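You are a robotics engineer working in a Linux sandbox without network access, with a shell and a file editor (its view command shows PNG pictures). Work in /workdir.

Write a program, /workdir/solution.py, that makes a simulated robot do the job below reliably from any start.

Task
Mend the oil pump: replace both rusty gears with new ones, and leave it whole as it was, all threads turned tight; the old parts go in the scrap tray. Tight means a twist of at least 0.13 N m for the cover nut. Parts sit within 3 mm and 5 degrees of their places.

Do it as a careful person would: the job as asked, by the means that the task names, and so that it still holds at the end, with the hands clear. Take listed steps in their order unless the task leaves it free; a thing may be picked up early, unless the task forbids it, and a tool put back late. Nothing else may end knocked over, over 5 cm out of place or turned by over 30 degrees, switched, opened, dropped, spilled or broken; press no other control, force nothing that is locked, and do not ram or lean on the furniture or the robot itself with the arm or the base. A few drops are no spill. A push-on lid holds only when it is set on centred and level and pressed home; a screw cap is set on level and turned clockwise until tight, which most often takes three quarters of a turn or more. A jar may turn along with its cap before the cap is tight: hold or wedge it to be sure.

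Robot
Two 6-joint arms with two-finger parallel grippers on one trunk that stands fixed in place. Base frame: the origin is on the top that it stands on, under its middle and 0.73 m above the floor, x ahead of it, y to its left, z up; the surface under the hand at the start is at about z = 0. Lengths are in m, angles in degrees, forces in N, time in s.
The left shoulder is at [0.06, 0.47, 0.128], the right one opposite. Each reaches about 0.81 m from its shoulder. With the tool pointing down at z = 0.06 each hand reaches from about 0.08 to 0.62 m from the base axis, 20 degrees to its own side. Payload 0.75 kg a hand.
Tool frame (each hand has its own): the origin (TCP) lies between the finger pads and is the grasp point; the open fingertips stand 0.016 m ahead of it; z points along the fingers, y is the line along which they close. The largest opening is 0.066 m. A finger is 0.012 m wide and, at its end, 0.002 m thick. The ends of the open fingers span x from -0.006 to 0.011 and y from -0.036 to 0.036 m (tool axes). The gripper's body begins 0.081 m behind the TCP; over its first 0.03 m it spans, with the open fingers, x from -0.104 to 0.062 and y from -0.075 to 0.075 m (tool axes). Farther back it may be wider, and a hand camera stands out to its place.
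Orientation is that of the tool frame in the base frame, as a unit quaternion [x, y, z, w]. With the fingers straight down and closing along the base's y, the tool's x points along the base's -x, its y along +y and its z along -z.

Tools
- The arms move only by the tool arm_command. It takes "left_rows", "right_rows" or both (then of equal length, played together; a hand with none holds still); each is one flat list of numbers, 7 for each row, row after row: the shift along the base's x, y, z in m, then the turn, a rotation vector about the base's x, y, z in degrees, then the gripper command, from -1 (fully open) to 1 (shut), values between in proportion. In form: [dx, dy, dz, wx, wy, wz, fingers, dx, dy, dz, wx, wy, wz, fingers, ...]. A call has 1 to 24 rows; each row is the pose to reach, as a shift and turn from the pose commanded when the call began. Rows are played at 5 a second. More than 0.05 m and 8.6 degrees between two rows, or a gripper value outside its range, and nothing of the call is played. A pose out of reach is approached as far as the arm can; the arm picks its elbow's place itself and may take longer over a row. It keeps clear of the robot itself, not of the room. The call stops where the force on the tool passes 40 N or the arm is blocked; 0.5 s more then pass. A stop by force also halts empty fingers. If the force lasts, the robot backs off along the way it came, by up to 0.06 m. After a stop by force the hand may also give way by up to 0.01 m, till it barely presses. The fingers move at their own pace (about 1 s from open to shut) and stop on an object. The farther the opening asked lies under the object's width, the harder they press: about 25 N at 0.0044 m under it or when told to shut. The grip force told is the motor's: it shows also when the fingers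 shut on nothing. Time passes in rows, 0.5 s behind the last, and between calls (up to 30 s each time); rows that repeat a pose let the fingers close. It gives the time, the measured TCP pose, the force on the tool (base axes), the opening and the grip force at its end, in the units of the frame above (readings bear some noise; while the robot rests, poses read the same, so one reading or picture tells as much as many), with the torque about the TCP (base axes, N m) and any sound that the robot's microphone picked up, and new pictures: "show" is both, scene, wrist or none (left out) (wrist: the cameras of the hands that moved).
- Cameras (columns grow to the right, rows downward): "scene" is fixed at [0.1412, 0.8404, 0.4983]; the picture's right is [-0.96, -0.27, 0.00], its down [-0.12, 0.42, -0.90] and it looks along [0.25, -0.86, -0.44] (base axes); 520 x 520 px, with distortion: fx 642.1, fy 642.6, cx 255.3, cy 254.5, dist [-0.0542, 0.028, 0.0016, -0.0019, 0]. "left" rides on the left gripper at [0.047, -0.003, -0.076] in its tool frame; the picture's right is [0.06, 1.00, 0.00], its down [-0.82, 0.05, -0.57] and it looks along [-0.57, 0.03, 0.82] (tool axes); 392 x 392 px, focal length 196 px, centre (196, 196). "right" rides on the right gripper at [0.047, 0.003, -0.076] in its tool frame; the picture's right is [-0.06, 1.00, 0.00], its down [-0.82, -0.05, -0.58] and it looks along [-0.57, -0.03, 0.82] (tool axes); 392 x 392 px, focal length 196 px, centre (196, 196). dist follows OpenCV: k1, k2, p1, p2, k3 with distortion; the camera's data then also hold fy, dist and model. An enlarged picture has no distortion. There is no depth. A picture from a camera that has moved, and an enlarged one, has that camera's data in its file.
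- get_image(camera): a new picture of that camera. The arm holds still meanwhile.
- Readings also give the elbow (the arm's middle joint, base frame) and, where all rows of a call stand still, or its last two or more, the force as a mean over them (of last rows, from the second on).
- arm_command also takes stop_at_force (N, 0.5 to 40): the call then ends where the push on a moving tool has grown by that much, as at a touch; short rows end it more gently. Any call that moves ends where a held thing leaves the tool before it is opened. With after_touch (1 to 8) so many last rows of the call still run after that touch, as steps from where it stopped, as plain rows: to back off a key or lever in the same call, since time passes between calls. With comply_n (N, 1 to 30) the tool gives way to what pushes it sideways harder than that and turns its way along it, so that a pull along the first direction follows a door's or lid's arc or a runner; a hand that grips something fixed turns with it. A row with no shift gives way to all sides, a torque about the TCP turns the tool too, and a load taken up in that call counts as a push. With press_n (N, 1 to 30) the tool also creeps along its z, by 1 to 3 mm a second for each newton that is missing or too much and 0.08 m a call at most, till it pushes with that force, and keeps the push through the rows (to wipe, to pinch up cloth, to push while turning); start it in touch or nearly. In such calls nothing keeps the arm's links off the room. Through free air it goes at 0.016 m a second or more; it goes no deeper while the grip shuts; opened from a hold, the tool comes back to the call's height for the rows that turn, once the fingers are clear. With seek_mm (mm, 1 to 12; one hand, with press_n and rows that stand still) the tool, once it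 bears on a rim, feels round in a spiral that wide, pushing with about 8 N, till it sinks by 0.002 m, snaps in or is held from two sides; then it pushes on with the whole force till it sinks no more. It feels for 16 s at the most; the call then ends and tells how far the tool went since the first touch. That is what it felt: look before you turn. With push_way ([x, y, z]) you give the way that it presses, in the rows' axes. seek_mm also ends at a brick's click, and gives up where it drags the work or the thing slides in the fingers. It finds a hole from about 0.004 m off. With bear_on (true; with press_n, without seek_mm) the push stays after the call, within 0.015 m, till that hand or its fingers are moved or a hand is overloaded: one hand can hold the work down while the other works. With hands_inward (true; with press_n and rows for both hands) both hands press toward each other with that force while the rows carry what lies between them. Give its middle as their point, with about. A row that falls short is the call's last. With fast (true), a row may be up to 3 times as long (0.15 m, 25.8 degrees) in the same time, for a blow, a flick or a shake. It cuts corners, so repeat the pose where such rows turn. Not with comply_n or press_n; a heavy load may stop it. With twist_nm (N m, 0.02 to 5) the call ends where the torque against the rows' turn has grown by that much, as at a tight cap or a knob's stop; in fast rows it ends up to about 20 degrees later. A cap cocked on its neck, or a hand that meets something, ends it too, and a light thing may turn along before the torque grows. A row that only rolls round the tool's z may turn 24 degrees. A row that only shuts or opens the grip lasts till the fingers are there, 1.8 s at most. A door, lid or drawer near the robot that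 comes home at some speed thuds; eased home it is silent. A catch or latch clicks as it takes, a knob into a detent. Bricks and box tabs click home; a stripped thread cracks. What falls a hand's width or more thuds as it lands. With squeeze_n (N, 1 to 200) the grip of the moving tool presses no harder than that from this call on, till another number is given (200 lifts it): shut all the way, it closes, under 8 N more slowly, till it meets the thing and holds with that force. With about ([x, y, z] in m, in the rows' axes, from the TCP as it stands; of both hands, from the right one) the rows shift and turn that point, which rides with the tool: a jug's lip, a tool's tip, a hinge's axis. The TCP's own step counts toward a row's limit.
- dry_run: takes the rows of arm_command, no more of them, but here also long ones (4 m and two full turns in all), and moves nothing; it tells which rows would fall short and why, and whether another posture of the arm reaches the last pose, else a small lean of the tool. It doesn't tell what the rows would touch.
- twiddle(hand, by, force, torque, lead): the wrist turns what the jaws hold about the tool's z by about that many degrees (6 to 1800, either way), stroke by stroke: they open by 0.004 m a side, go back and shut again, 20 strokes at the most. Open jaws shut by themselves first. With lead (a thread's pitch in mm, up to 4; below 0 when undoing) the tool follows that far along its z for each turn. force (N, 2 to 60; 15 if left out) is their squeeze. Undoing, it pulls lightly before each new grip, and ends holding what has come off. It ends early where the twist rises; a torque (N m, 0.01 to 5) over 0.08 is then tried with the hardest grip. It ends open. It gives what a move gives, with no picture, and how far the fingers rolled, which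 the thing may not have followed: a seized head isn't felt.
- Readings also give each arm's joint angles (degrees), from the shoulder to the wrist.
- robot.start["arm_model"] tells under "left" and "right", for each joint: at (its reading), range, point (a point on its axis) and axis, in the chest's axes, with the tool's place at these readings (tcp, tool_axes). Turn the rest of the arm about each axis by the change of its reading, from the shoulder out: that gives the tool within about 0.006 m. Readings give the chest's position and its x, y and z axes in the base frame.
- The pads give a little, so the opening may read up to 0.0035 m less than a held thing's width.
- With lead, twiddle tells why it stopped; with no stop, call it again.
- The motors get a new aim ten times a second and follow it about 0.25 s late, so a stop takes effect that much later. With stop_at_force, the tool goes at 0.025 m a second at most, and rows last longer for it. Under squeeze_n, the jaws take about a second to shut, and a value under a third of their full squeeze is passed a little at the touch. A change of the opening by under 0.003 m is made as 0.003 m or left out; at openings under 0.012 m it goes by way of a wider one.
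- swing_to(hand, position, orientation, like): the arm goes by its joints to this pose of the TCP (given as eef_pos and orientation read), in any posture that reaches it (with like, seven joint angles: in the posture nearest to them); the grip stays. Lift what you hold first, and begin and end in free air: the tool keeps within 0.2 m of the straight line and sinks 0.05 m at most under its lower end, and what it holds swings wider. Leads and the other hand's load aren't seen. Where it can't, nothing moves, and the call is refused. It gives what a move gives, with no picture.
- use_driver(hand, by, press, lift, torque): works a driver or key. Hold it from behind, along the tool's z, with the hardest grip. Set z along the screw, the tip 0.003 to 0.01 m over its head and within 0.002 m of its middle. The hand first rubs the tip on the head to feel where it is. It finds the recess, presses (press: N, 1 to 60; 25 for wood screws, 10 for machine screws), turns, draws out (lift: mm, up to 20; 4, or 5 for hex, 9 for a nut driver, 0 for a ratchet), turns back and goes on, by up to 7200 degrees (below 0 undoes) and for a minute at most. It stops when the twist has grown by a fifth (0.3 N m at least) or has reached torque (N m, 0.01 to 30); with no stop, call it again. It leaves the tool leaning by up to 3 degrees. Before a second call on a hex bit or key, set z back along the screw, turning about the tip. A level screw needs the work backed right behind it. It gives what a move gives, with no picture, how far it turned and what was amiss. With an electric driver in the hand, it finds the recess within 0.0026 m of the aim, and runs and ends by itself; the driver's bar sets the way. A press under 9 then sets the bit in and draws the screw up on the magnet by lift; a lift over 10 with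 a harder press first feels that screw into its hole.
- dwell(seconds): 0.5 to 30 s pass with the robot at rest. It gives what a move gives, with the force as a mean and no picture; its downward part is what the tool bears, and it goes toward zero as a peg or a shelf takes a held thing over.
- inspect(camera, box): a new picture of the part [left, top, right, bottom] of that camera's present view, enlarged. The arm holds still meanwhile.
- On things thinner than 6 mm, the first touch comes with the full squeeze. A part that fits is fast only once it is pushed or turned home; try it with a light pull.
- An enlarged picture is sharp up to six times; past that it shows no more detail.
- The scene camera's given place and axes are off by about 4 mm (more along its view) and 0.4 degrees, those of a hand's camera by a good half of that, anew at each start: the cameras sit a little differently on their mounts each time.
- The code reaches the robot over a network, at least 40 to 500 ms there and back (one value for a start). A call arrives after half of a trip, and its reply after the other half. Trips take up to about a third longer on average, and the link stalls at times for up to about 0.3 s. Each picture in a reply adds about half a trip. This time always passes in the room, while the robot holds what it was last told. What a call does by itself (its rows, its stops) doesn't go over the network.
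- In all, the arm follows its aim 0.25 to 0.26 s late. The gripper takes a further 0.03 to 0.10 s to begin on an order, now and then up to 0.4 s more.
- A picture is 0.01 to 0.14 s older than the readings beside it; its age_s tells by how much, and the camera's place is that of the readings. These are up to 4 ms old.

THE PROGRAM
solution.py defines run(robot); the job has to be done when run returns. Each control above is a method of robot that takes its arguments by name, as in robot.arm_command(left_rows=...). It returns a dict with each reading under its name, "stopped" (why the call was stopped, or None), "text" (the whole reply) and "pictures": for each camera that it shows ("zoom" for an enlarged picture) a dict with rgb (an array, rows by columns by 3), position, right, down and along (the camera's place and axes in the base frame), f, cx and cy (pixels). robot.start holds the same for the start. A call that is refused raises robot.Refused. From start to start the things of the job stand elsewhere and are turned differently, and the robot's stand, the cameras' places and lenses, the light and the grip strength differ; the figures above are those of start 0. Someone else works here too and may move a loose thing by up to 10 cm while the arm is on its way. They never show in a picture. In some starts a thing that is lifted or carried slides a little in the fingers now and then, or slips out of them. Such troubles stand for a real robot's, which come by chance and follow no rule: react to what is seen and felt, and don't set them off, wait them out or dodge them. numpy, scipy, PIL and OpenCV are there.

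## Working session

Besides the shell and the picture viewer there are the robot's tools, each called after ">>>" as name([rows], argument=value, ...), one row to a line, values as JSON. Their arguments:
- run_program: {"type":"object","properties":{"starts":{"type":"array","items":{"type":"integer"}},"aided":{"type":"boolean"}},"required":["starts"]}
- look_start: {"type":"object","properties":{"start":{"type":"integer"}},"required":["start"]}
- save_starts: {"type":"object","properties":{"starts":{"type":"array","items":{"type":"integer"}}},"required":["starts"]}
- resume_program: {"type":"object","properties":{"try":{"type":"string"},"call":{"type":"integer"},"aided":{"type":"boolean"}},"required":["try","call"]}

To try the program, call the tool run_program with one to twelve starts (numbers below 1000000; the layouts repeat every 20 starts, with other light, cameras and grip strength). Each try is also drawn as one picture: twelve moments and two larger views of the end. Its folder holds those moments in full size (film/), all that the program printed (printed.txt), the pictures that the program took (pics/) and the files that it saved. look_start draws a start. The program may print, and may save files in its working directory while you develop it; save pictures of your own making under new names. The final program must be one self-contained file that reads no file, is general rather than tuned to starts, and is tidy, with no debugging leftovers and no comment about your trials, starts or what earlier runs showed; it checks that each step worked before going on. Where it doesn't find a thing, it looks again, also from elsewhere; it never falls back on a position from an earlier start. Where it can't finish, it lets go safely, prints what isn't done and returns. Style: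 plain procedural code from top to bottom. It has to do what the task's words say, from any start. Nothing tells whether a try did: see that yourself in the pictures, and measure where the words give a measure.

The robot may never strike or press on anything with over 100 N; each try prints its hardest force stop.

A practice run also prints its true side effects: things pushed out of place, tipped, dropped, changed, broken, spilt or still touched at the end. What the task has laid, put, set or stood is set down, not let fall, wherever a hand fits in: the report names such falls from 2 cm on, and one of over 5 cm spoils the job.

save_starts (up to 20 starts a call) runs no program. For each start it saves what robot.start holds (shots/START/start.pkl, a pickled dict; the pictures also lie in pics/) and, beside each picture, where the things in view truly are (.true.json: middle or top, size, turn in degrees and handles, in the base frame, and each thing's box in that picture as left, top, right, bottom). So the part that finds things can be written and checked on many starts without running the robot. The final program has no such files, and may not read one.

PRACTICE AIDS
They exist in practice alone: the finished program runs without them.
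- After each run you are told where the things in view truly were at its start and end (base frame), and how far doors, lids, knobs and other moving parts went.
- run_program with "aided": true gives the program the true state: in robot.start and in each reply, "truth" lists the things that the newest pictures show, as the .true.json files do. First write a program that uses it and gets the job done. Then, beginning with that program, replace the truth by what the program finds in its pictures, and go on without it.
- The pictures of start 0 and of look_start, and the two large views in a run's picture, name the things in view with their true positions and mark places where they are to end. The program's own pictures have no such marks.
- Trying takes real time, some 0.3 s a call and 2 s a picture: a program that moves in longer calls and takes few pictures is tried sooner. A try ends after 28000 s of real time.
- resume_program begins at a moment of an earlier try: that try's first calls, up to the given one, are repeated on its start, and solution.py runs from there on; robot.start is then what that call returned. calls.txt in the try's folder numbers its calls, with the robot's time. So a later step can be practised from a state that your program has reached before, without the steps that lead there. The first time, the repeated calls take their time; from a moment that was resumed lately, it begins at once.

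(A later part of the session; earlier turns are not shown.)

```bash
cd /workdir; tail -16 runs/017_start61/notes.txt | cut -c1-180 | grep -v "^ "; echo ------67; sed -n '/^===== 27[0-9] fit_gear/,/#312 /p' runs/017_start67/notes.txt | cut -c1-190; echo ------71; grep TRUE runs/017_start71/notes.txt; grep first_of runs/017_start71/notes.txt; sed -n '/^===== 26[0-9] fit_gear/,/#322 /p' runs/017_start71/notes.txt | cut -c1-190
```

```text
<run_path>.Stuck: no hand can get at the cover

PRINT #327 t 766.8 calls 328
------67
===== 279 fit_gear gear
#279 t450 choose_grip right slant 0 
#280 t455 fly r (363.3 -19.8 107.8) h120 lean1 q[26, -20, 135, 4, 65, -6] miss [-0.4 -0.4  1.3 -0.7  0.2  0.2] calls 1 
#281 t455 recognise gear False 0.01 (363.8 -21.9 0.0 y12.7 t0.0) ERR [-0.3 57.  -0. ] y-16 tilt 179 
PRINT #281 Trying again: the gear is not in its place.
#285 t458 recognise gear False 0.0 (363.8 -21.9 0.0 y12.7 t0.0) TRUTH none 
#286 t461 fly r (352.6 -38.8 222.0) h120 lean0 q[30, -27, 118, 4, 89, -2] miss [ 1.4  0.  -0.2 -0.5 -0.1 -0.2] calls 1 
#287 t461 detect gear 0.18 (365.2 -79.1 0.0 y-6.8 t0.0) cpu 27.5
#288 t461 recognise gear True 0.6 (365.3 -79.1 2.3 y-6.9 t1.3) TRUTH none 
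#289 t461 hunt gear(365.3 -79.1 0.0 y29.1 t0.0)TRUTH none cpu 27.8
#289 t461 choose_grip right slant 0 
#290 t491 fly r (364.4 -75.6 109.5) h119 lean0 q[30, -31, 143, 4, 69, -1] miss [-0.1 -1.7 -0.4 -0.1 -0.2 -0.1] calls 1 
#291 t491 recognise gear True 0.47 (364.9 -77.1 0.2 y29.2 t0.0) TRUTH none 
#293 t493 recognise gear True 0.51 (364.0 -76.3 0.2 y29.3 t0.1) TRUTH none 
#296 t497 settle True calls 3 miss [ 0.3 -0.7 -0.5 -0.4  0.3 -0. ] 
#297 t498 take_hold r (362.7 -73.6 59.8) h119 lean0 q[31, -25, 149, 4, 57, 0] w11.0 F[-1.6, -2.1, 4.0] M[-0.14, 0.15, 0.02] 
# 298 STOPPED stopped in row 5 (right hand): the held thing left the tool; the commanded pose is now the measured one
# 298 arm_command stopped in row 5 (right hand): the held thing left the tool; the commanded pose is now the measured one
PRINT #299 Trying again: the gear slipped out of the fingers.
#303 t505 recognise gear False 0.04 (365.0 -76.4 62.9 y29.5 t0.4) ERR [-0.2  1.5 62.9] y0 tilt 180 
#304 t507 fly r (347.1 -76.0 221.9) h120 lean0 q[35, -33, 122, 5, 92, 3] miss [-0.1 -1.  -0.8  0.1 -0.1  0.1] calls 1 
#305 t507 detect gear 0.27 (367.8 -75.8 0.0 y28.7 t0.0) gear 0.08 (270.7 -0.2 16.3 y27.8 t93.4) cpu 23.6
#306 t507 recognise gear True 0.64 (367.3 -78.3 0.4 y28.9 t0.2) ERR [ 1.9 -0.3  0.4] y-0 tilt 180 
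#307 t507 hunt gear(367.3 -78.3 0.0 y28.9 t0.0)ERR [ 2.  -0.2 -0. ] y-0 tilt 180 cpu 23.8
#307 t507 choose_grip right slant 0 
#308 t532 fly r (365.7 -78.2 109.0) h119 lean0 q[30, -31, 143, 5, 69, -1] miss [ 0.6  1.7  0.1  0.  -0.2 -0. ] calls 1 
#309 t532 recognise gear True 0.44 (365.3 -75.8 0.1 y28.8 t0.0) ERR [0.  2.3 0.1] y-0 tilt 180 
#311 t534 recognise gear True 0.5 (365.1 -74.9 0.2 y28.9 t0.1) ERR [-0.1  3.3  0.2] y-0 tilt 180 
#313 t537 settle True calls 2 miss [ 0.5  0.2 -0.2  0.6  0.3  0.4] 
#314 t538 take_hold r (363.7 -73.1 59.7) h118 lean1 q[30, -24, 148, 4, 57, 0] w11.0 F[2.1, 0.2, 0.3] M[-0.07, 0.19, -0.02] 
#316 t540 measure_hold True 0.49 change [-0.3 -0.4  0.2  0.5 -0.1  0. ] (365.4 -74.7 95.7 y29.0 t0.5) ERR [0.7 1.1 0.7] y-0 tilt 180 
#316 t540 lift r (364.3 -73.3 155.5) h118 lean1 q[30, -33, 134, 4, 80, 0] w11.0 F[-2.4, -0.5, -3.8] M[0.0, -0.17, 0.01] 
#317 t544 fly r (13.4 1.5 156.9) h143 lean1 q[67, 26, 67, 5, 88, 12] miss [ 0.4 -0.3 -3.1  0.  -0.   0. ] calls 1 
#318 t544 measure_hold True 0.47 change [ 0.5  0.1 -0.6 -0.1  0.2 -0.2] (15.3 -0.1 97.7 y54.1 t0.3) ERR [ 0.  -0.5  0.7] y0 tilt 180 
#319 t544 sight_pump True 0.75 moved [-0.6  0.  -0.5 -0.   0.1 -0. ] 
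#320 t546 fly r (12.7 2.8 153.4) h143 lean0 q[67, 26, 67, 5, 87, 13] miss [ 0.8 -1.4 -0.2 -0.  -0.2 -0. ] calls 1 
#322 t548 measure_hold True 0.52 change [-0.3 -0.  -0.1  0.  -0.3 -0. ] (16.6 0.7 43.5 y53.8 t0.3) ERR [-0.5  0.3  0.5] y-0 tilt 180 
#323 t548 sight_pump True 0.66 moved [ 0.3 -0.3 -0.4 -0.1 -0.1  0. ] 
#329 t555 settle True calls 6 miss [ 0.6  0.1 -0.7 -0.4 -0.1  0.3] 
#336 t563 lower above -0.3 calls 7 miss [ 0.4  0.   0.3 -0.   0.8  0.2] w11.0 F[0.8, 2.7, 1.1] M[0.02, -0.02, -0.01] 
#340 t567 sight_pump True 0.72 moved [-0.2 -0.  -0.  -0.   0.  -0. ] 
#341 t567 recognise gear True 0.64 (15.5 -0.1 11.8 y53.5 t0.1) ERR [-0.6  0.5 -0.2] y-0 tilt 180 
#341 t567 attempt DONE cpu 54.5
===== 341 fit_cover cover
#341 t567 choose_grip right slant 0 
#342 t570 fly r (138.3 -116.5 108.9) h179 lean0 q[75, -3, 118, 4, 66, -16] miss [-1.3 -2.1  0.2 -0.1 -0.2  0.1] calls 1 
#343 t570 recognise cover True 0.5 (140.1 -118.8 0.3 y-0.5 t0.2) ERR [-1.9  0.8  0.3] y-0 tilt 0 
#345 t573 recognise cover True 0.6 (138.8 -118.3 0.2 y-0.4 t0.2) ERR [-3.2  1.3  0.2] y-0 tilt 0 
#346 t574 settle True calls 1 miss [-0.9 -0.9  0.7  0.3 -0.2 -0. ] 
#347 t576 take_hold r (137.0 -117.6 19.0) h180 lean0 q[75, 7, 126, 5, 48, -17] w54.0 F[0.5, -1.3, 1.0] M[0.17, 0.0, -0.02] 
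#349 t578 measure_hold True 0.64 change [-0.1 -0.2  0.   0.4  0.   0.2] (138.8 -118.0 98.1 y-0.7 t0.3) ERR [-1.4  0.3  1.1] y-1 tilt 0 
#349 t578 lift r (137.1 -118.1 116.9) h180 lean1 q[75, -3, 116, 5, 68, -17] w54.0 F[0.2, -0.1, -3.6] M[0.02, -0.03, -0.01] 
#350 t581 fly r (-64.7 -2.0 116.4) h-180 lean1 q[72, 44, 43, 5, 93, -20] miss [ 3.   1.8 -3.6  0.1 -0.3  0. ] calls 1 
#351 t581 measure_hold True 0.68 change [-0.1  0.1  0.1 -0.  -0.  -0.1] (-63.1 -1.8 97.1 y0.0 t0.3) ERR [ 0.9 -0.8 -0.9] y0 tilt 1 
#352 t581 sight_pump False 0.0 moved [0. 0. 0. 0. 0. 0.] 
#353 t583 fly r (-1.4 -0.6 110.9) h-180 lean1 q[68, 30, 69, 5, 82, -24] miss [-0.2  0.7  2.   0.3  0.3  0. ] calls 1 
#355 t585 measure_hold True 0.66 change [-0.   0.   0.  -0.2 -0.  -0. ] (1.0 -0.9 86.6 y-0.0 t0.5) ERR [-0.8  0.4 -0.4] y-0 tilt 1 
#356 t585 sight_pump False 0.0 moved [0. 0. 0. 0. 0. 0.] 
#360 t590 settle True calls 4 miss [ 0.4  0.7 -0.9  1.  -0.   0.6] 
#367 t598 lower above 1.5 calls 7 miss [ 0.6 -0.3 -1.5  1.6  0.8  0.4] w54.0 F[0.5, 1.1, -0.8] M[-0.15, 0.13, 0.02] 
#371 t601 sight_pump True 0.68 moved [-0.6  0.2  0.1  0.1  0.1  0.2] 
#372 t601 recognise cover True 0.64 (-0.5 0.3 52.1 y-0.2 t0.7) ERR [-0.5  0.2  0.1] y-0 tilt 0 
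#372 t601 attempt DONE 
===== 372 fit_nut nut
#372 t601 choose_grip right slant 0 
#373 t604 fly r (15.5 -104.0 107.7) h150 lean0 q[80, 18, 89, 4, 73, 18] miss [ 0.6  1.8  1.4 -0.3  0.   0. ] calls 1 
#374 t604 recognise nut True 0.65 (17.8 -102.8 -0.1 y-59.6 t0.1) ERR [-1.3  0.5 -0.2] y0 tilt 0 
#376 t607 recognise nut True 0.67 (16.9 -102.6 -0.2 y-59.9 t0.1) ERR [-2.2  0.7 -0.2] y0 tilt 0 
#378 t609 settle True calls 2 miss [ 0.8  0.1  0.2 -0.4 -0.4 -0.2] 
#379 t610 take_hold r (14.5 -101.5 19.6) h150 lean1 q[79, 25, 97, 4, 59, 18] w16.1 F[-0.3, 2.2, 0.4] M[0.18, 0.0, -0.04] 
#381 t613 measure_hold True 0.68 change [-0.2 -0.   0.   0.3 -0.1  0.1] (16.5 -103.0 92.1 y-60.1 t0.5) ERR [-1.6  0.1  0.1] y-0 tilt 0 
#381 t613 lift r (14.3 -101.8 112.0) h150 lean1 q[80, 18, 88, 4, 74, 18] w16.1 F[1.0, 8.4, 0.6] M[-0.2, 0.05, 0.06] 
#382 t617 fly r (46.7 -1.0 113.8) h-150 lean1 q[65, 21, 84, 5, 76, -57] miss [ 0.1 -0.2  0.   0.4 -0.4  0.1] calls 1 
#383 t617 measure_hold True 0.68 change [-0.1  0.   0.2 -0.2 -0.   0. ] (48.8 0.4 93.4 y-0.1 t0.7) ERR [-0.8  0.2  0.4] y-0 tilt 1 
#384 t617 sight_pump True 0.74 moved [ 1.   0.3 -0.  -0.2  0.2  0. ] 
#385 t618 fly r (47.2 -1.2 114.9) h-150 lean1 q[66, 21, 84, 5, 76, -56] miss [-0.3  0.  -0.9  0.5 -0.2  0.2] calls 1 
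#387 t620 measure_hold True 0.66 change [ 0.  -0.  -0.  -0.   0.   0.1] (49.4 1.0 84.4 y-0.2 t0.3) ERR [-0.4 -0.1  0.3] y-0 tilt 0 
#388 t620 sight_pump True 0.75 moved [ 0.2 -0.  -0.1 -0.   0.   0. ] 
#392 t625 settle True calls 4 miss [0.2 0.2 0.2 0.7 0.  0. ] 
#395 t628 lower above -0.0 calls 3 miss [ 0.  -0.2  0.   1.7  0.1  0.1] w16.3 F[-1.4, -3.7, 5.6] M[-0.01, -0.26, 0.0] 
#398 t632 choose_grip right slant 0 
#399 t635 fly r (47.7 1.0 113.6) h150 lean0 q[66, 21, 83, 4, 76, 4] miss [-0.6  0.1  1.4 -0.4  0.2 -0.2] calls 1 
#400 t635 sight_pump True 0.71 moved [-0.3 -0.2 -0.3 -0.  -0.  -0. ] 
#401 t635 recognise nut True 0.66 (49.3 0.2 75.0 y0.4 t0.1) ERR [-0.4 -0.  -0.1] y0 tilt 0 
#403 t637 recognise nut True 0.66 (48.9 0.9 75.0 y0.4 t0.2) ERR [-0.8  0.6 -0.1] y0 tilt 0 
#406 t641 settle True calls 3 miss [ 0.4  0.1 -0.4 -0.2  0.4  0. ] 
#407 t642 take_hold r (46.6 1.6 95.4) h150 lean0 q[66, 22, 85, 4, 73, 4] w16.1 F[-0.2, 0.0, -1.1] M[0.15, -0.08, -0.02] 
#408 t643 lower above -0.0 calls 1 miss [-0.  -0.   0.   0.1  0.   0. ] w16.1 F[-2.4, -5.9, 0.0] M[0.28, -0.03, -0.05] 
#409 t646 stroke -146 z74.4 r (51.7 0.7 94.6) h4 lean2 q[66, 22, 85, 4, 75, 150] w16.3 F[-5.1, -13.7, 5.7] M[0.19, 0.05, -0.02] 
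#411 t649 recognise nut True 0.68 (49.0 0.6 74.7 y-145.2 t0.5) ERR [-0.6  0.4  0.6] y1 tilt 0 
#414 t653 settle True calls 3 miss [0.2 0.1 0.5 0.6 0.1 0.2] 
#416 t656 lower above 0.0 calls 1 miss [ 0.  -0.1 -0.   0.3  0.2  0.1] w16.1 F[-3.6, -5.3, -0.4] M[0.19, -0.32, -0.02] 
#417 t659 stroke -301 z73.4 r (51.8 1.3 93.0) h4 lean1 q[65, 22, 86, 4, 73, 150] w16.1 F[-0.9, -5.3, -0.3] M[0.23, -0.21, 0.02] 
#419 t663 recognise nut True 0.69 (49.0 0.1 73.7 y-85.8 t0.4) ERR [-0.6 -0.2  0.7] y0 tilt 0 
#421 t665 settle True calls 2 miss [ 0.3 -0.2 -0.7  0.8  0.9  0.2] 
#423 t670 stroke -300 z72.5 r (51.7 0.6 93.6) h4 lean1 q[65, 22, 86, 4, 74, 150] w16.1 F[-0.1, -2.8, 0.2] M[0.16, 0.04, 0.02] 
#425 t674 recognise nut True 0.67 (49.0 -0.0 72.4 y-26.3 t0.5) ERR [-0.6 -0.3  0.3] y-0 tilt 0 
#426 t676 settle True calls 1 miss [ 0.9 -0.   1.1  0.   0.  -0.2] 
#428 t680 stroke -300 z71.1 r (52.1 0.6 90.5) h4 lean1 q[66, 21, 87, 4, 72, 150] w16.1 F[-1.5, -5.3, -2.1] M[0.01, -0.12, 0.03] 
#430 t684 recognise nut True 0.67 (49.0 0.0 71.3 y33.9 t0.5) ERR [-0.6 -0.3  0.3] y-0 tilt 0 
#432 t686 settle True calls 2 miss [-0.4  0.2  0.2  0.4  0.9 -0.2] 
#434 t691 stroke -300 z70.1 r (51.7 0.5 90.3) h4 lean1 q[66, 22, 87, 4, 73, 150] w16.1 F[-1.8, -7.3, -0.8] M[0.14, -0.14, 0.07] 
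#436 t695 recognise nut True 0.68 (49.0 0.1 70.1 y99.9 t0.5) ERR [-0.6 -0.2  1.1] y-0 tilt 0 
#442 t702 settle True calls 6 miss [ 0.6  0.5 -1.2  0.3  0.2  0.1] 
#444 t707 stroke -306 z68.8 r (50.9 0.1 90.4) h4 lean0 q[66, 21, 87, 4, 72, 150] w16.1 F[-0.6, -2.4, -1.3] M[0.11, -0.08, 0.03] 
#446 t711 recognise nut True 0.68 (49.0 -0.1 69.2 y154.4 t0.4) ERR [-0.6 -0.3  1.2] y0 tilt 0 
#449 t714 settle True calls 3 miss [ 0.1  0.3 -0.3  0.7  0.7  0.4] 
#451 t719 stroke -265 z68.1 r (50.5 1.6 89.5) h39 lean1 q[66, 22, 87, 4, 72, 115] w16.1 F[-1.0, -3.9, 0.4] M[0.06, -0.05, 0.03] 
#453 t722 recognise nut True 0.63 (49.0 -0.0 67.8 y-111.0 t0.2) ERR [-0.7 -0.3  0.7] y-0 tilt 0 
#454 t723 settle True calls 1 miss [ 0.  -0.6 -1.   0.2  0.2 -0.1] 
# 458 STOPPED stopped in row 7 (right hand): the torque grew by the amount asked; the commanded pose is now the measured one
# 458 arm_command stopped in row 7 (right hand): the torque grew by the amount asked; the commanded pose is now the measured one
#458 t737 stroke -275 z66.7 r (50.6 1.1 88.1) h23 lean1 q[66, 22, 87, 3, 72, 131] w16.1 F[-0.4, -2.0, -0.5] M[-0.04, -0.04, -0.17] 
#459 t738 stroke -2 z66.7 r (50.6 1.2 88.2) h23 lean1 q[66, 22, 87, 3, 72, 131] w16.1 F[-0.5, -1.4, -0.3] M[0.14, 0.04, 0.03] 
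#460 t739 stroke -2 z66.7 r (50.6 1.1 88.2) h23 lean1 q[66, 22, 87, 3, 72, 132] w16.1 F[0.1, 0.5, -0.2] M[-0.21, 0.07, 0.29] 
#461 t740 stroke -2 z66.7 r (50.4 0.9 88.1) h21 lean1 q[66, 22, 87, 3, 72, 134] w16.1 F[-0.3, -1.9, -0.9] M[0.12, 0.05, 0.27] 
#465 t743 sight_pump True 0.63 moved [-0.9 -0.2 -0.4  0.1  0.   0.1] 
#466 t743 recognise nut True 0.62 (49.1 -0.0 65.8 y-7.8 t0.3) ERR [-0.5 -0.3 -0.2] y-1 tilt 0 
#466 t743 attempt DONE cpu 1.9
===== 466 fit_nut nut
#466 t743 choose_grip left slant 0 
#467 t748 fly r (431.0 -27.2 283.6) h113 lean1 q[8, -26, 105, 5, 102, -17] miss [ 3.8 -1.3 -6.5  0.4 -0.8 -1.5] calls 1 
#468 t753 fly l (-105.1 -101.7 107.2) h31 lean0 q[83, 10, 101, -3, 69, 30] miss [-0.5 -2.3  1.9  0.4 -0.2 -0.4] calls 1 
#469 t753 recognise nut True 0.68 (-108.0 -105.4 0.1 y0.2 t0.2) ERR [ 0.8 -0.1  0. ] y-1 tilt 0 
#471 t756 recognise nut True 0.69 (-107.6 -105.5 0.1 y0.3 t0.2) ERR [ 1.2 -0.2  0. ] y-1 tilt 0 
#474 t760 settle True calls 3 miss [-0.1  0.4 -0.8  0.7 -0.4 -0.3] 
#475 t761 take_hold l (-105.6 -104.9 20.9) h31 lean1 q[83, 18, 109, -2, 54, 30] w16.1 F[0.0, 4.6, -0.4] M[-0.02, -0.07, -0.02] 
#477 t763 measure_hold True 0.71 change [-0.2 -0.1  0.2  0.9  0.9 -0.3] (-106.1 -106.6 94.5 y0.4 t1.5) ERR [-0.1  0.3  0.4] y-1 tilt 1 
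#477 t763 lift l (-104.7 -105.4 115.5) h30 lean1 q[83, 10, 100, -2, 71, 30] w16.1 F[0.1, -2.7, 0.0] M[0.03, -0.06, 0.02] 
#478 t765 fly l (-48.2 1.0 117.6) h30 lean0 q[70, 22, 82, -4, 77, 17] miss [ 0.6 -0.3 -2.6  0.1  0.1 -0.1] calls 1 
#479 t765 measure_hold True 0.68 change [-0.  -0.   0.1 -0.1  0.1  0.1] (-49.4 -0.1 96.5 y-0.1 t0.0) ERR [0.3 0.1 0.5] y-0 tilt 0 
#480 t765 sight_pump True 0.73 moved [-1.2 -0.2 -0.5  0.  -0.3  0. ] 
#481 t767 fly l (-48.1 0.9 117.4) h30 lean0 q[70, 22, 81, -4, 77, 17] miss [ 0.5 -0.2 -2.3  0.1  0.2  0. ] calls 1 
#483 t769 measure_hold True 0.69 change [ 0.   0.1 -0.1 -0.3  0.  -0.3] (-47.2 0.1 85.9 y0.4 t0.3) ERR [-0.6 -0.2 -0.1] y0 tilt 0 
#484 t769 sight_pump True 0.74 moved [-0.7 -0.2  0.3  0.   0.  -0. ] 
#488 t773 settle True calls 4 miss [-0.6 -0.3 -0.8  0.1 -0.6 -0.3] 
#491 t777 lower above 0.0 calls 3 miss [ 1.  -0.  -0.   0.3 -1.5 -0.4] w16.1 F[0.9, -0.5, 5.5] M[-0.08, -0.05, 0.02] 
#494 t780 choose_grip left slant 0 
#495 t782 fly l (-46.4 0.5 113.1) h30 lean0 q[70, 23, 81, -3, 77, 16] miss [-0.7  0.6  1.9  0.2 -0.3  0.2] calls 1 
#496 t782 sight_pump True 0.7 moved [ 0.3 -0.2 -0.2  0.  -0.1  0. ] 
#497 t782 recognise nut True 0.7 (-49.5 -0.3 74.9 y0.2 t0.1) ERR [-0.9  0.1 -0.1] y-1 tilt 0 
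#499 t784 recognise nut True 0.68 (-49.3 -0.3 75.0 y0.4 t0.1) ERR [-0.7  0.  -0.1] y-1 tilt 0 
#500 t785 settle True calls 1 miss [-0.4  0.1  0.2  0.2 -0.4  0.1] 
#501 t786 take_hold l (-47.5 1.1 94.7) h30 lean0 q[70, 24, 83, -3, 74, 17] w16.1 F[0.9, -1.9, -0.5] M[0.14, 0.02, 0.01] 
#502 t787 lower above -0.0 calls 1 miss [ 0.   0.   0.   0.  -0.2  0. ] w16.1 F[-0.5, 2.7, 4.3] M[-0.16, -0.11, -0.01] 
#503 t790 stroke -167 z74.3 l (-51.2 -1.9 94.0) h-136 lean1 q[71, 23, 85, -4, 74, -149] w16.3 F[-3.2, 7.3, 9.2] M[0.37, 0.07, 0.02] 
#505 t793 recognise nut True 0.68 (-49.4 -0.2 74.4 y-159.0 t0.5) ERR [-0.7  0.2  0.3] y1 tilt 0 
#513 t804 settle False calls 8 miss [ 0.9  0.2  2.8  0.   0.3 -0.2] 
#515 t806 lower above -0.1 calls 1 miss [-0.  -0.1  0.   0.2  0.  -0.1] w16.1 F[0.5, -3.2, 8.0] M[0.11, 0.0, -0.02] 
#516 t810 stroke -307 z73.1 l (-51.2 -2.6 90.2) h-136 lean1 q[71, 22, 87, -4, 71, -149] w16.3 F[1.8, -7.4, 7.4] M[0.37, 0.13, 0.05] 
#518 t813 recognise nut True 0.67 (-49.1 0.1 73.1 y-106.0 t0.5) ERR [-0.4  0.4  0.1] y0 tilt 0 
#521 t817 settle True calls 3 miss [ 0.7  0.  -0.7 -0.1  1.4 -0.2] 
#523 t822 stroke -301 z71.9 l (-50.4 -2.1 93.4) h-137 lean1 q[71, 22, 87, -4, 71, -150] w16.1 F[2.1, -10.6, 3.7] M[0.12, -0.08, 0.02] 
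#525 t826 recognise nut True 0.66 (-49.1 0.1 72.0 y-45.7 t0.6) ERR [-0.4  0.4 -0.1] y1 tilt 0 
#528 t830 settle True calls 3 miss [-0.3  0.5  0.4  0.3  0.1  0.1] 
#530 t834 stroke -300 z70.7 l (-50.0 -1.8 91.0) h-136 lean0 q[71, 23, 86, -4, 72, -149] w16.1 F[2.5, -7.0, 4.8] M[0.3, 0.05, 0.02] 
#532 t838 recognise nut True 0.68 (-49.1 0.1 70.5 y14.2 t0.4) ERR [-0.4  0.4  0.5] y0 tilt 0 
#535 t842 settle True calls 3 miss [ 0.   0.8  0.9  0.5  0.2 -0.2] 
< truncated lines 163-255 >
...gear True 0.61 (250.7 219.4 0.4 y23.2 t0.1) ERR [4.9 1.2 0.4] y-1 tilt 0 
#358 t683 hunt gear(250.7 219.4 0.0 y23.2 t0.0)ERR [ 4.8  1.3 -0. ] y-1 tilt 0 cpu 21.5
#358 t683 choose_grip right slant 0 
#359 t708 fly r (250.6 222.6 114.1) h77 lean1 q[31, -2, 116, -1, 66, 49] miss [ 0.6 -1.2 -5.  -0.7 -0.2  0.3] calls 1 
#360 t708 recognise gear True 0.46 (250.5 220.2 0.0 y23.4 t0.1) ERR [4.7 2.  0. ] y-1 tilt 0 
#362 t710 recognise gear True 0.48 (250.4 220.0 0.1 y23.4 t0.1) ERR [4.5 1.9 0.1] y-1 tilt 0 
#364 t714 settle True calls 2 miss [-0.5 -0.  -1.2 -0.   0.1 -0. ] 
#365 t715 take_hold r (251.5 222.2 60.6) h77 lean0 q[30, 3, 121, 0, 57, 48] w11.1 F[-1.6, -0.6, -0.4] M[0.16, -0.17, -0.05] 
#367 t717 measure_hold True 0.47 change [-0.4  0.2  0.2 -0.5 -0.2  0.3] (252.0 220.4 95.8 y23.3 t0.7) ERR [5.4 1.8 0.8] y-1 tilt 1 
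#367 t717 lift r (252.7 221.9 156.4) h78 lean0 q[30, -5, 110, -1, 75, 48] w11.1 F[0.5, 0.8, -2.1] M[-0.06, 0.1, 0.02] 
#370 t728 fly r (14.5 1.8 155.8) h-180 lean0 q[77, 17, 81, -1, 82, -8] miss [-1.2 -2.2 -1.1  0.5  0.3  0.2] calls 3 
#371 t728 measure_hold True 0.53 change [ 0.4 -0.1 -0.6  0.2  0.1  4.7] (17.6 1.7 95.8 y121.1 t0.5) ERR [0.5 0.2 0.8] y0 tilt 0 
#372 t728 sight_pump True 0.7 moved [-0.6 -0.2 -0.8  0.  -0.1  0. ] 
#373 t730 fly r (13.3 0.7 155.0) h-175 lean0 q[77, 17, 82, 0, 82, -13] miss [-0.4 -1.2 -0.9  0.6  0.2 -0.2] calls 1 
#375 t732 measure_hold True 0.53 change [-0.  -0.  -0.   0.  -0.   0.1] (16.0 0.3 43.1 y125.7 t0.8) ERR [-0.1  0.1 -0.9] y-0 tilt 1 
#376 t732 sight_pump True 0.71 moved [ 0.5  0.2  0.3 -0.   0.  -0. ] 
#378 t736 settle True calls 2 miss [ 0.3 -0.2  0.6  0.8 -0.   0.3] 
#385 t745 lower above 0.7 calls 7 miss [ 0.7 -1.4 -0.7  3.6 -0.   0.4] w11.0 F[-2.5, -4.7, -4.2] M[0.37, -0.35, 0.05] 
#389 t749 sight_pump True 0.73 moved [ 0.1 -0.   0.1  0.   0.  -0. ] 
#390 t749 recognise gear True 0.72 (15.0 0.2 11.9 y123.1 t0.1) ERR [-0.1 -0.2 -0.1] y0 tilt 0 
#390 t749 attempt DONE cpu 23.4
===== 390 fit_cover cover
#390 t749 choose_grip right slant 0 
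#393 t756 fly r (297.9 147.9 110.0) h-180 lean1 q[32, -17, 133, 0, 65, -54] miss [ 0.8  0.5 -0.9  0.5 -0.4  0. ] calls 3 
#394 t756 recognise cover True 0.57 (302.4 147.5 0.6 y0.5 t0.2) ERR [ 2.8 -0.1  0.6] y-0 tilt 0 
#396 t760 recognise cover True 0.6 (301.1 147.9 0.6 y0.6 t0.2) ERR [1.5 0.2 0.6] y-0 tilt 0 
#399 t764 settle True calls 3 miss [ 0.6  0.1 -0.6  0.8 -0.7  0.5] 
#400 t766 take_hold r (297.8 147.6 20.7) h180 lean1 q[32, -6, 142, 1, 45, -54] w53.9 F[1.2, 0.6, 0.4] M[0.32, -0.21, 0.0] 
#402 t768 measure_hold True 0.63 change [-0.1 -0.2 -0.2  0.  -0.2  0.2] (300.7 147.0 96.4 y0.6 t0.4) ERR [ 3.1 -0.3  2.4] y-0 tilt 0 
#402 t768 lift r (297.5 147.1 116.3) h-180 lean1 q[32, -18, 132, 1, 67, -54] w53.9 F[0.1, 0.0, -1.9] M[0.08, -0.01, -0.01] 
#404 t774 fly r (-62.9 -1.0 112.4) h179 lean1 q[78, 34, 62, 0, 84, -7] miss [-0.4  1.5  1.5 -0.2 -0.1  0.3] calls 2 
#405 t774 measure_hold True 0.67 change [-0.1 -0.1  0.   0.5 -0.2 -0. ] (-59.2 -1.5 92.3 y-0.3 t0.5) ERR [ 1.2  0.9 -0.7] y-0 tilt 0 
#406 t774 sight_pump False 0.0 moved [0. 0. 0. 0. 0. 0.] 
#407 t776 fly r (-3.9 -1.5 111.2) h179 lean1 q[77, 22, 83, 1, 76, -8] miss [0.5 1.6 2.8 0.2 0.  0.3] calls 1 
#409 t778 measure_hold True 0.64 change [ 0.   0.   0.  -0.2 -0.1 -0. ] (1.4 -1.0 84.0 y0.1 t0.2) ERR [0.1 0.8 0. ] y0 tilt 1 
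#410 t778 sight_pump False 0.0 moved [0. 0. 0. 0. 0. 0.] 
#411 t780 settle True calls 1 miss [ 0.6  1.   0.3  0.1 -0.3 -0.1] 
#419 t790 lower above 0.4 calls 8 miss [-0.4 -0.  -0.4 -0.2 -0.9 -0.1] w53.9 F[0.9, 2.7, 0.3] M[-0.22, -0.12, 0.01] 
#423 t794 sight_pump True 0.67 moved [ 0.  -0.1  0.2 -0.  -0.   0.1] 
#424 t794 recognise cover True 0.64 (-0.0 0.0 52.1 y-0.1 t0.3) ERR [0.  0.  0.1] y-0 tilt 0 
#424 t794 attempt DONE 
===== 424 fit_nut nut
#424 t794 choose_grip right slant 0 
#425 t798 fly r (150.8 -41.2 111.4) h151 lean1 q[83, -6, 121, -1, 64, 28] miss [ 0.4 -1.2 -2.3 -0.4 -1.2 -0.1] calls 1 
#426 t798 recognise nut True 0.66 (153.0 -43.2 0.5 y0.8 t0.2) ERR [-1.4 -1.8  0.4] y-0 tilt 0 
#428 t801 recognise nut True 0.66 (152.4 -43.4 0.4 y0.7 t0.1) ERR [-1.9 -2.   0.4] y-0 tilt 0 
#430 t804 settle True calls 2 miss [ 0.3  0.3  1.1 -0.4 -0.7 -0.6] 
#431 t805 take_hold r (150.2 -42.5 19.3) h151 lean1 q[83, 4, 130, -1, 46, 27] w16.1 F[0.2, 5.6, 0.9] M[-0.15, -0.03, 0.02] 
#433 t808 measure_hold True 0.66 change [-0.3 -0.  -0.1 -0.6 -0.3 -0.8] (152.5 -43.4 94.0 y1.7 t0.9) ERR [-0.8 -1.8  1.9] y-0 tilt 0 
#433 t808 lift r (150.8 -42.5 112.8) h152 lean1 q[83, -7, 121, -1, 65, 27] w16.1 F[-0.1, 1.2, 0.7] M[-0.2, -0.02, -0.01] 
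#434 t810 fly r (48.1 0.3 110.0) h150 lean1 q[77, 13, 97, -2, 71, 23] miss [-1.1  0.6  2.8 -0.2  0.1  0. ] calls 1 
#435 t810 measure_hold True 0.65 change [ 0.   0.   0.1  0.   0.2 -0.2] (50.2 -0.5 91.1 y0.2 t0.4) ERR [-0.6  0.6  1. ] y0 tilt 1 
#436 t810 sight_pump True 0.7 moved [ 0.9 -0.2 -0.7 -0.   0.2 -0. ] 
#437 t812 fly r (47.6 1.1 111.0) h150 lean1 q[77, 13, 97, -2, 71, 23] miss [-0.5 -0.2  1.9 -0.2  0.1  0.2] calls 1 
#439 t814 measure_hold True 0.66 change [ 0.1 -0.  -0.   0.1  0.1  0.1] (48.1 -0.2 84.5 y-0.3 t0.1) ERR [0.4 0.3 0.5] y-0 tilt 1 
#440 t814 sight_pump True 0.7 moved [ 0.2  0.1 -0.1  0.   0.  -0. ] 
#440 t814 settle True calls 0 miss [ 0.5  0.2 -0.8 -0.1  0.4  0.3] 
#443 t818 lower above -0.1 calls 3 miss [ 0.2 -0.   0.1 -0.6  0.9  0.4] w16.2 F[0.3, -1.1, 2.0] M[-0.07, 0.2, -0.03] 
#446 t822 choose_grip right slant 0 
#447 t824 fly r (46.5 2.1 113.6) h150 lean0 q[77, 13, 96, -1, 72, 22] miss [ 0.6 -1.   1.4 -0.3  0.   0.2] calls 1 
#448 t824 sight_pump True 0.67 moved [ 0.1 -0.1  0.1  0.   0.   0. ] 
#449 t824 recognise nut True 0.66 (49.6 -0.0 74.9 y-0.5 t0.1) ERR [ 0.9  0.4 -0.1] y-0 tilt 0 
#451 t826 recognise nut True 0.64 (49.4 0.3 75.0 y-0.4 t0.2) ERR [ 0.8  0.7 -0.1] y-0 tilt 0 
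#452 t828 settle True calls 1 miss [ 0.6  0.1 -0.4 -0.   0.3  0.2] 
#453 t829 take_hold r (47.2 0.7 95.6) h150 lean0 q[77, 14, 98, -1, 69, 22] w16.1 F[-1.2, -5.3, 0.4] M[0.25, 0.1, 0.01] 
#454 t830 lower above -0.1 calls 1 miss [ 0.  -0.1  0.1 -0.2  0.3  0.2] w16.1 F[-1.5, -6.4, 4.5] M[0.26, 0.05, -0.02] 
#455 t833 stroke -127 z74.4 r (51.5 0.5 95.0) h22 lean2 q[77, 14, 98, -2, 71, 150] w16.1 F[-3.3, -14.4, 4.1] M[0.18, 0.15, 0.05] 
#457 t836 recognise nut True 0.66 (49.4 0.2 74.8 y-127.5 t0.7) ERR [0.8 0.5 0.8] y-0 tilt 0 
#460 t841 settle True calls 3 miss [ 0.7 -0.4 -0.5 -0.3  1.3  0. ] 
#462 t844 lower above -0.1 calls 1 miss [0.2 0.  0.1 0.  0.8 0.2] w16.1 F[0.9, -0.6, 0.4] M[0.22, 0.09, 0.04] 
#463 t848 stroke -300 z73.6 r (50.3 0.4 94.1) h23 lean2 q[77, 14, 98, -2, 70, 150] w15.9 F[0.3, -3.4, -0.8] M[0.37, 0.1, 0.04] 
#465 t852 recognise nut True 0.65 (49.0 -0.0 73.6 y-67.2 t0.7) ERR [0.4 0.3 0.5] y-0 tilt 0 
#473 t863 settle False calls 8 miss [-1.1  0.4  0.3 -0.3  0.8 -0.1] 
#475 t868 stroke -300 z72.3 r (52.2 0.9 92.3) h23 lean1 q[77, 13, 100, -2, 67, 150] w16.2 F[0.7, -2.4, -1.5] M[-0.06, -0.08, 0.09] 
#477 t872 recognise nut True 0.63 (49.0 -0.0 72.6 y-7.0 t0.6) ERR [0.4 0.3 0.6] y-0 tilt 0 
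#479 t875 settle True calls 2 miss [-0.6 -0.2  0.1 -0.2  0.7  0. ] 
#481 t880 stroke -301 z71.4 r (50.9 0.3 91.3) h23 lean1 q[77, 13, 100, -2, 67, 150] w16.1 F[1.2, -1.9, 0.1] M[-0.02, -0.02, 0.03] 
#483 t884 recognise nut True 0.62 (49.0 -0.1 71.3 y52.6 t0.8) ERR [0.4 0.2 0.3] y-0 tilt 0 
#484 t886 settle True calls 1 miss [ 0.5 -0.6 -0.3 -0.1  0.2 -0.2] 
#486 t891 stroke -301 z70.1 r (49.7 0.2 90.4) h22 lean1 q[77, 13, 100, -2, 66, 151] w15.9 F[0.2, -5.1, -0.8] M[0.27, -0.01, 0.0] 
#488 t895 recognise nut True 0.61 (49.0 -0.0 70.2 y112.5 t0.6) ERR [0.3 0.3 1.2] y1 tilt 0 
#489 t896 settle True calls 1 miss [-0.7  0.7 -0.2 -0.8 -0.6  0.3] 
#491 t902 stroke -299 z69.0 r (51.9 0.4 89.7) h23 lean2 q[78, 12, 102, -3, 65, 150] w16.3 F[-1.2, -6.1, -0.2] M[-0.01, 0.02, 0.02] 
#493 t906 recognise nut True 0.63 (49.0 -0.1 69.0 y173.5 t0.5) ERR [0.4 0.3 0.9] y0 tilt 0 
#494 t908 settle True calls 1 miss [-0.3 -0.1 -0.4 -0.   0.  -0.1] 
#496 t913 stroke -283 z67.8 r (50.8 1.1 88.4) h41 lean2 q[77, 13, 101, -2, 65, 132] w16.1 F[0.8, 0.0, -0.5] M[-0.05, -0.05, 0.05] 
#498 t916 recognise nut True 0.65 (48.9 -0.0 67.7 y-109.1 t0.2) ERR [0.3 0.3 0.7] y-0 tilt 0 
#499 t918 settle True calls 1 miss [-0.5  0.2 -0.   0.7  0.   0.1] 
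# 503 STOPPED stopped in row 5 (right hand): the torque grew by the amount asked; the commanded pose is now the measured one
# 503 arm_command stopped in row 5 (right hand): the torque grew by the amount asked; the commanded pose is now the measured one
#503 t935 stroke -259 z66.6 r (50.9 0.5 87.1) h24 lean1 q[77, 13, 101, -1, 66, 148] w15.9 F[0.7, 2.9, 1.1] M[-0.25, 0.04, -0.15] 
#504 t936 stroke -2 z66.6 r (50.9 0.5 87.1) h24 lean1 q[77, 13, 101, -1, 66, 148] w15.9 F[1.7, 2.2, 1.0] M[-0.07, 0.27, 0.25] 
#505 t937 stroke -2 z66.6 r (50.9 0.5 87.1) h24 lean1 q[77, 13, 101, -2, 66, 149] w16.1 F[-0.1, 1.3, -0.6] M[-0.12, 0.01, 0.38] 
#509 t941 sight_pump True 0.65 moved [-0.1 -0.1 -0.7 -0.   0.   0. ] 
#510 t941 recognise nut True 0.65 (49.4 -0.2 66.2 y-5.6 t0.1) ERR [0.7 0.2 0.1] y-1 tilt 0 
#510 t941 attempt DONE cpu 2.2
===== 510 fit_nut nut
#510 t941 choose_grip left slant 0 
#511 t947 fly r (394.2 172.2 278.6) h129 lean1 q[9, -26, 107, 0, 101, -25] miss [ 4.1 -3.3  1.3  0.6  0.1 -0.8] calls 1 
#512 t951 fly l (-133.6 -72.9 106.6) h31 lean0 q[82, 3, 110, 4, 65, 12] miss [ 0.1  0.2  2.5  0.3 -0.1 -0.1] calls 1 
#513 t951 recognise nut True 0.62 (-136.2 -73.5 0.2 y-59.9 t0.2) ERR [1.7 2.  0.2] y-1 tilt 0 
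#515 t954 recognise nut True 0.64 (-135.6 -74.3 0.2 y-59.4 t0.2) ERR [2.2 1.2 0.2] y-0 tilt 0 
#517 t957 settle True calls 2 miss [-0.4 -0.5 -0.3  0.8 -0.3  0.8] 
#518 t959 take_hold l (-134.4 -72.5 20.5) h30 lean1 q[81, 12, 117, 4, 50, 11] w16.1 F[-0.5, 4.9, 0.1] M[-0.19, 0.01, 0.03] 
#520 t961 measure_hold True 0.69 change [ 0.2 -0.2  0.1  0.2  0.4  0.4] (-138.7 -73.7 93.7 y-59.6 t0.4) ERR [1.1 2.1 1.6] y-1 tilt 0 
#520 t961 lift l (-137.0 -72.5 114.0) h30 lean1 q[81, 2, 109, 4, 67, 11] w16.1 F[0.5, -1.0, -0.2] M[0.19, -0.06, -0.01] 
#521 t965 fly l (-50.0 0.5 115.9) h90 lean1 q[75, 21, 82, 5, 75, 64] miss [ 0.8  1.6 -1.6  0.8  0.3 -0.1] calls 1 
#522 t965 measure_hold True 0.64 change [ 0.1 -0.2  0.   0.4  0.3  0.8] (-49.7 -2.0 95.6 y-0.7 t1.3) ERR [ 0.2  2.  -0.4] y-1 tilt 1 
#523 t965 sight_pump True 0.54 moved [-0.1 -1.6 -0.2 -0.1 -0.2  0.2] 
#524 t967 fly l (-50.4 1.5 116.0) h90 lean1 q[75, 21, 82, 4, 75, 65] miss [ 1.2  0.5 -1.7  0.6  0.5 -0. ] calls 1 
#526 t969 measure_hold True 0.66 change [ 0.   0.  -0.1 -0.1 -0.1 -0.1] (-50.8 -0.0 87.1 y0.4 t0.3) ERR [-0.1 -0.1  0.1] y-1 tilt 0 
#527 t969 sight_pump True 0.56 moved [-0.2 -0.  -0.  -0.  -0.   0. ] 
#534 t979 settle True calls 7 miss [ 0.   0.2  0.2  1.   0.5 -0.4] 
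#537 t983 lower above -0.2 calls 3 miss [-0.   0.3  0.2  2.4  0.1 -0.3] w16.1 F[-2.0, 8.7, 0.3] M[-0.2, -0.02, 0.01] 
#540 t987 choose_grip left slant 0 
#541 t990 fly l (-47.4 0.6 114.0) h30 lean0 q[76, 22, 81, 3, 75, 5] miss [ 0.3  0.5  1.   0.1 -0.2  0.1] calls 1 
#542 t990 sight_pump True 0.68 moved [-1.2  0.4 -0.1  0.2  0.  -0. ] 
#543 t990 recognise nut True 0.64 (-49.2 -0.5 74.9 y0.8 t0.1) ERR [ 0.3  0.3 -0.1] y-0 tilt 0 
#545 t993 recognise nut True 0.58 (-49.2 -0.2 75.0 y1.1 t0.1) ERR [ 0.3  0.5 -0.1] y0 tilt 0 
#546 t994 settle True calls 1 miss [ 0.4  0.   0.1 -0.1 -0.5  0.2] 
#547 t996 take_hold l (-47.5 0.9 94.9) h31 lean0 q[76, 23, 83, 3, 73, 7] w16.1 F[1.1, -2.5, 0.9] M[0.25, -0.04, -0.01] 
#548 t997 lower above 0.0 calls 1 miss [ 0.2  0.1 -0.   0.  -0.2 -0. ] w16.1 F[-1.4, 7.2, 0.4] M[-0.2, -0.01, -0.03] 
#549 t1000 stroke -157 z74.3 l (-50.9 -2.5 94.0) h-126 lean1 q[76, 23, 84, 3, 73, -150] w16.2 F[-2.6, 9.6, 9.0] M[0.28, -0.01, 0.01] 
#551 t1003 recognise nut True 0.62 (-49.4 -0.2 74.5 y-155.6 t0.8) ERR [0.1 0.5 0.4] y-1 tilt 0 
#558 t1013 settle True calls 7 miss [-0.3 -0.   0.4 -0.   0.8 -0.1] 
#560 t1016 lower above -0.0 calls 1 miss [-0.   0.1  0.   0.1 -0.1 -0. ] w15.9 F[0.1, 1.0, 1.6] M[0.15, -0.05, -0.01] 
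#561 t1020 stroke -300 z73.2 l (-49.7 -1.7 92.6) h-125 lean1 q[76, 21, 86, 3, 70, -150] w15.9 F[0.8, -7.3, 7.6] M[0.44, -0.04, -0.04] 
#563 t1024 recognise nut True 0.64 (-49.1 -0.0 73.1 y-95.4 t0.7) ERR [0.4 0.7 0.1] y-0 tilt 0 
#565 t1027 settle True calls 2 miss [ 0.7 -0.2  1.   0.1 -0.   0.3] 
#567 t1032 stroke -300 z71.9 l (-50.3 -3.0 91.2) h-125 lean0 q[76, 22, 86, 3, 71, -149] w16.1 F[1.0, -8.0, 4.8] M[0.33, 0.15, 0.07] 
#569 t1036 recognise nut True 0.62 (-49.1 0.0 72.2 y-35.1 t0.7) ERR [0.4 0.7 0.1] y-0 tilt 0 
#570 t1038 settle True calls 1 miss [ 1.1  0.3  0.5  0.2 -0.1  0.3] 
#572 t1043 stroke -301 z70.9 l (-50.9 -3.7 90.7) h-126 lean0 q[76, 22, 86, 3, 71, -149] w16.1 F[0.7, -5.9, 5.0] M[0.33, 0.08, 0.01] 
#574 t1047 recognise nut True 0.65 (-49.1 0.0 70.9 y24.7 t0.6) ERR [ 0.4  0.7 -0.1] y-0 tilt 0 
#576 t1050 settle True calls 2 miss [-0.6  0.9 -0.5  0.2  0.2 -0.1] 
#578 t1055 stroke -300 z69.7 l (-49.8 -2.5 90.6) h-125 lean0 q[76, 22, 85, 3, 71, -149] w16.1 F[1.5, -4.9, 2.7] M[-0.11, 0.18, 0.03] 
#580 t1059 recognise nut True 0.65 (-49.1 0.0 69.4 y84.8 t0.7) ERR [0.5 0.7 0.4] y-0 tilt 0 
#581 t1061 settle True calls 1 miss [-0.8 -0.3  0.8 -0.1  0.2  0.1] 
#583 t1066 stroke -300 z68.2 l (-49.3 -1.8 87.4) h-125 lean0 q[76, 22, 86, 3, 70, -149] w15.9 F[1.5, -9.0, 2.3] M[0.14, 0.02, 0.0] 
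#585 t1070 recognise nut True 0.63 (-49.1 -0.0 68.2 y145.0 t0.8) ERR [0.5 0.7 0.1] y-0 tilt 0 
#586 t1071 settle True calls 1 miss [-0.3 -0.1  0.5  0.   0.2 -0.2] 
#588 t1076 stroke -260 z67.1 l (-48.0 -2.4 86.8) h-85 lean1 q[77, 23, 85, 3, 71, -109] w15.9 F[-0.5, -6.3, 1.2] M[-0.34, 0.02, 0.09] 
#590 t1079 recognise nut True 0.65 (-49.1 0.1 67.0 y-115.1 t0.6) ERR [ 0.4  0.8 -0. ] y-0 tilt 0 
#591 t1081 settle True calls 1 miss [ 0.6 -1.   1.   0.2  0.   0. ] 
# 595 STOPPED stopped in row 9 (left hand): the torque grew by the amount asked; the commanded pose is now the measured one
# 595 arm_command stopped in row 9 (left hand): the torque grew by the amount asked; the commanded pose is now the measured one
#595 t1099 stroke -280 z66.0 l (-49.9 -3.9 85.2) h-112 lean1 q[77, 23, 86, 3, 70, -135] w16.2 F[-0.3, 3.0, 0.3] M[-0.12, 0.15, -0.29] 
#596 t1100 stroke -2 z66.0 l (-49.9 -3.8 85.2) h-111 lean1 q[76, 23, 86, 3, 70, -135] w16.1 F[-0.9, 4.7, -0.3] M[-0.16, -0.22, 0.06] 
#597 t1102 stroke -2 z66.0 l (-50.0 -3.9 85.2) h-112 lean1 q[76, 23, 86, 3, 70, -136] w16.1 F[-1.8, 7.1, 0.5] M[-0.29, -0.13, 0.26] 
#598 t1103 stroke -2 z66.0 l (-50.0 -3.8 85.2) h-113 lean0 q[76, 23, 86, 3, 70, -137] w16.2 F[-1.2, -0.1, 1.4] M[0.15, 0.11, 0.39] 
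#602 t1106 sight_pump True 0.6 moved [ 0.5  0.8  0.1  0.4 -0.2  0.1] 
#603 t1106 recognise nut True 0.64 (-49.0 0.1 66.4 y-22.0 t0.6) ERR [0.5 0.9 0.4] y-1 tilt 0 
#603 t1106 attempt DONE cpu 2.3
#605 t1116 fly l (-473.2 41.2 289.6) h70 lean2 q[10, -26, 104, 2, 103, -21] miss [ -1.4   1.4 -10.    1.6  -1.5  -2.2] calls 2 
PRINT #605 The pump is mended.
PRINT #605 t 1115.6 calls 606
```

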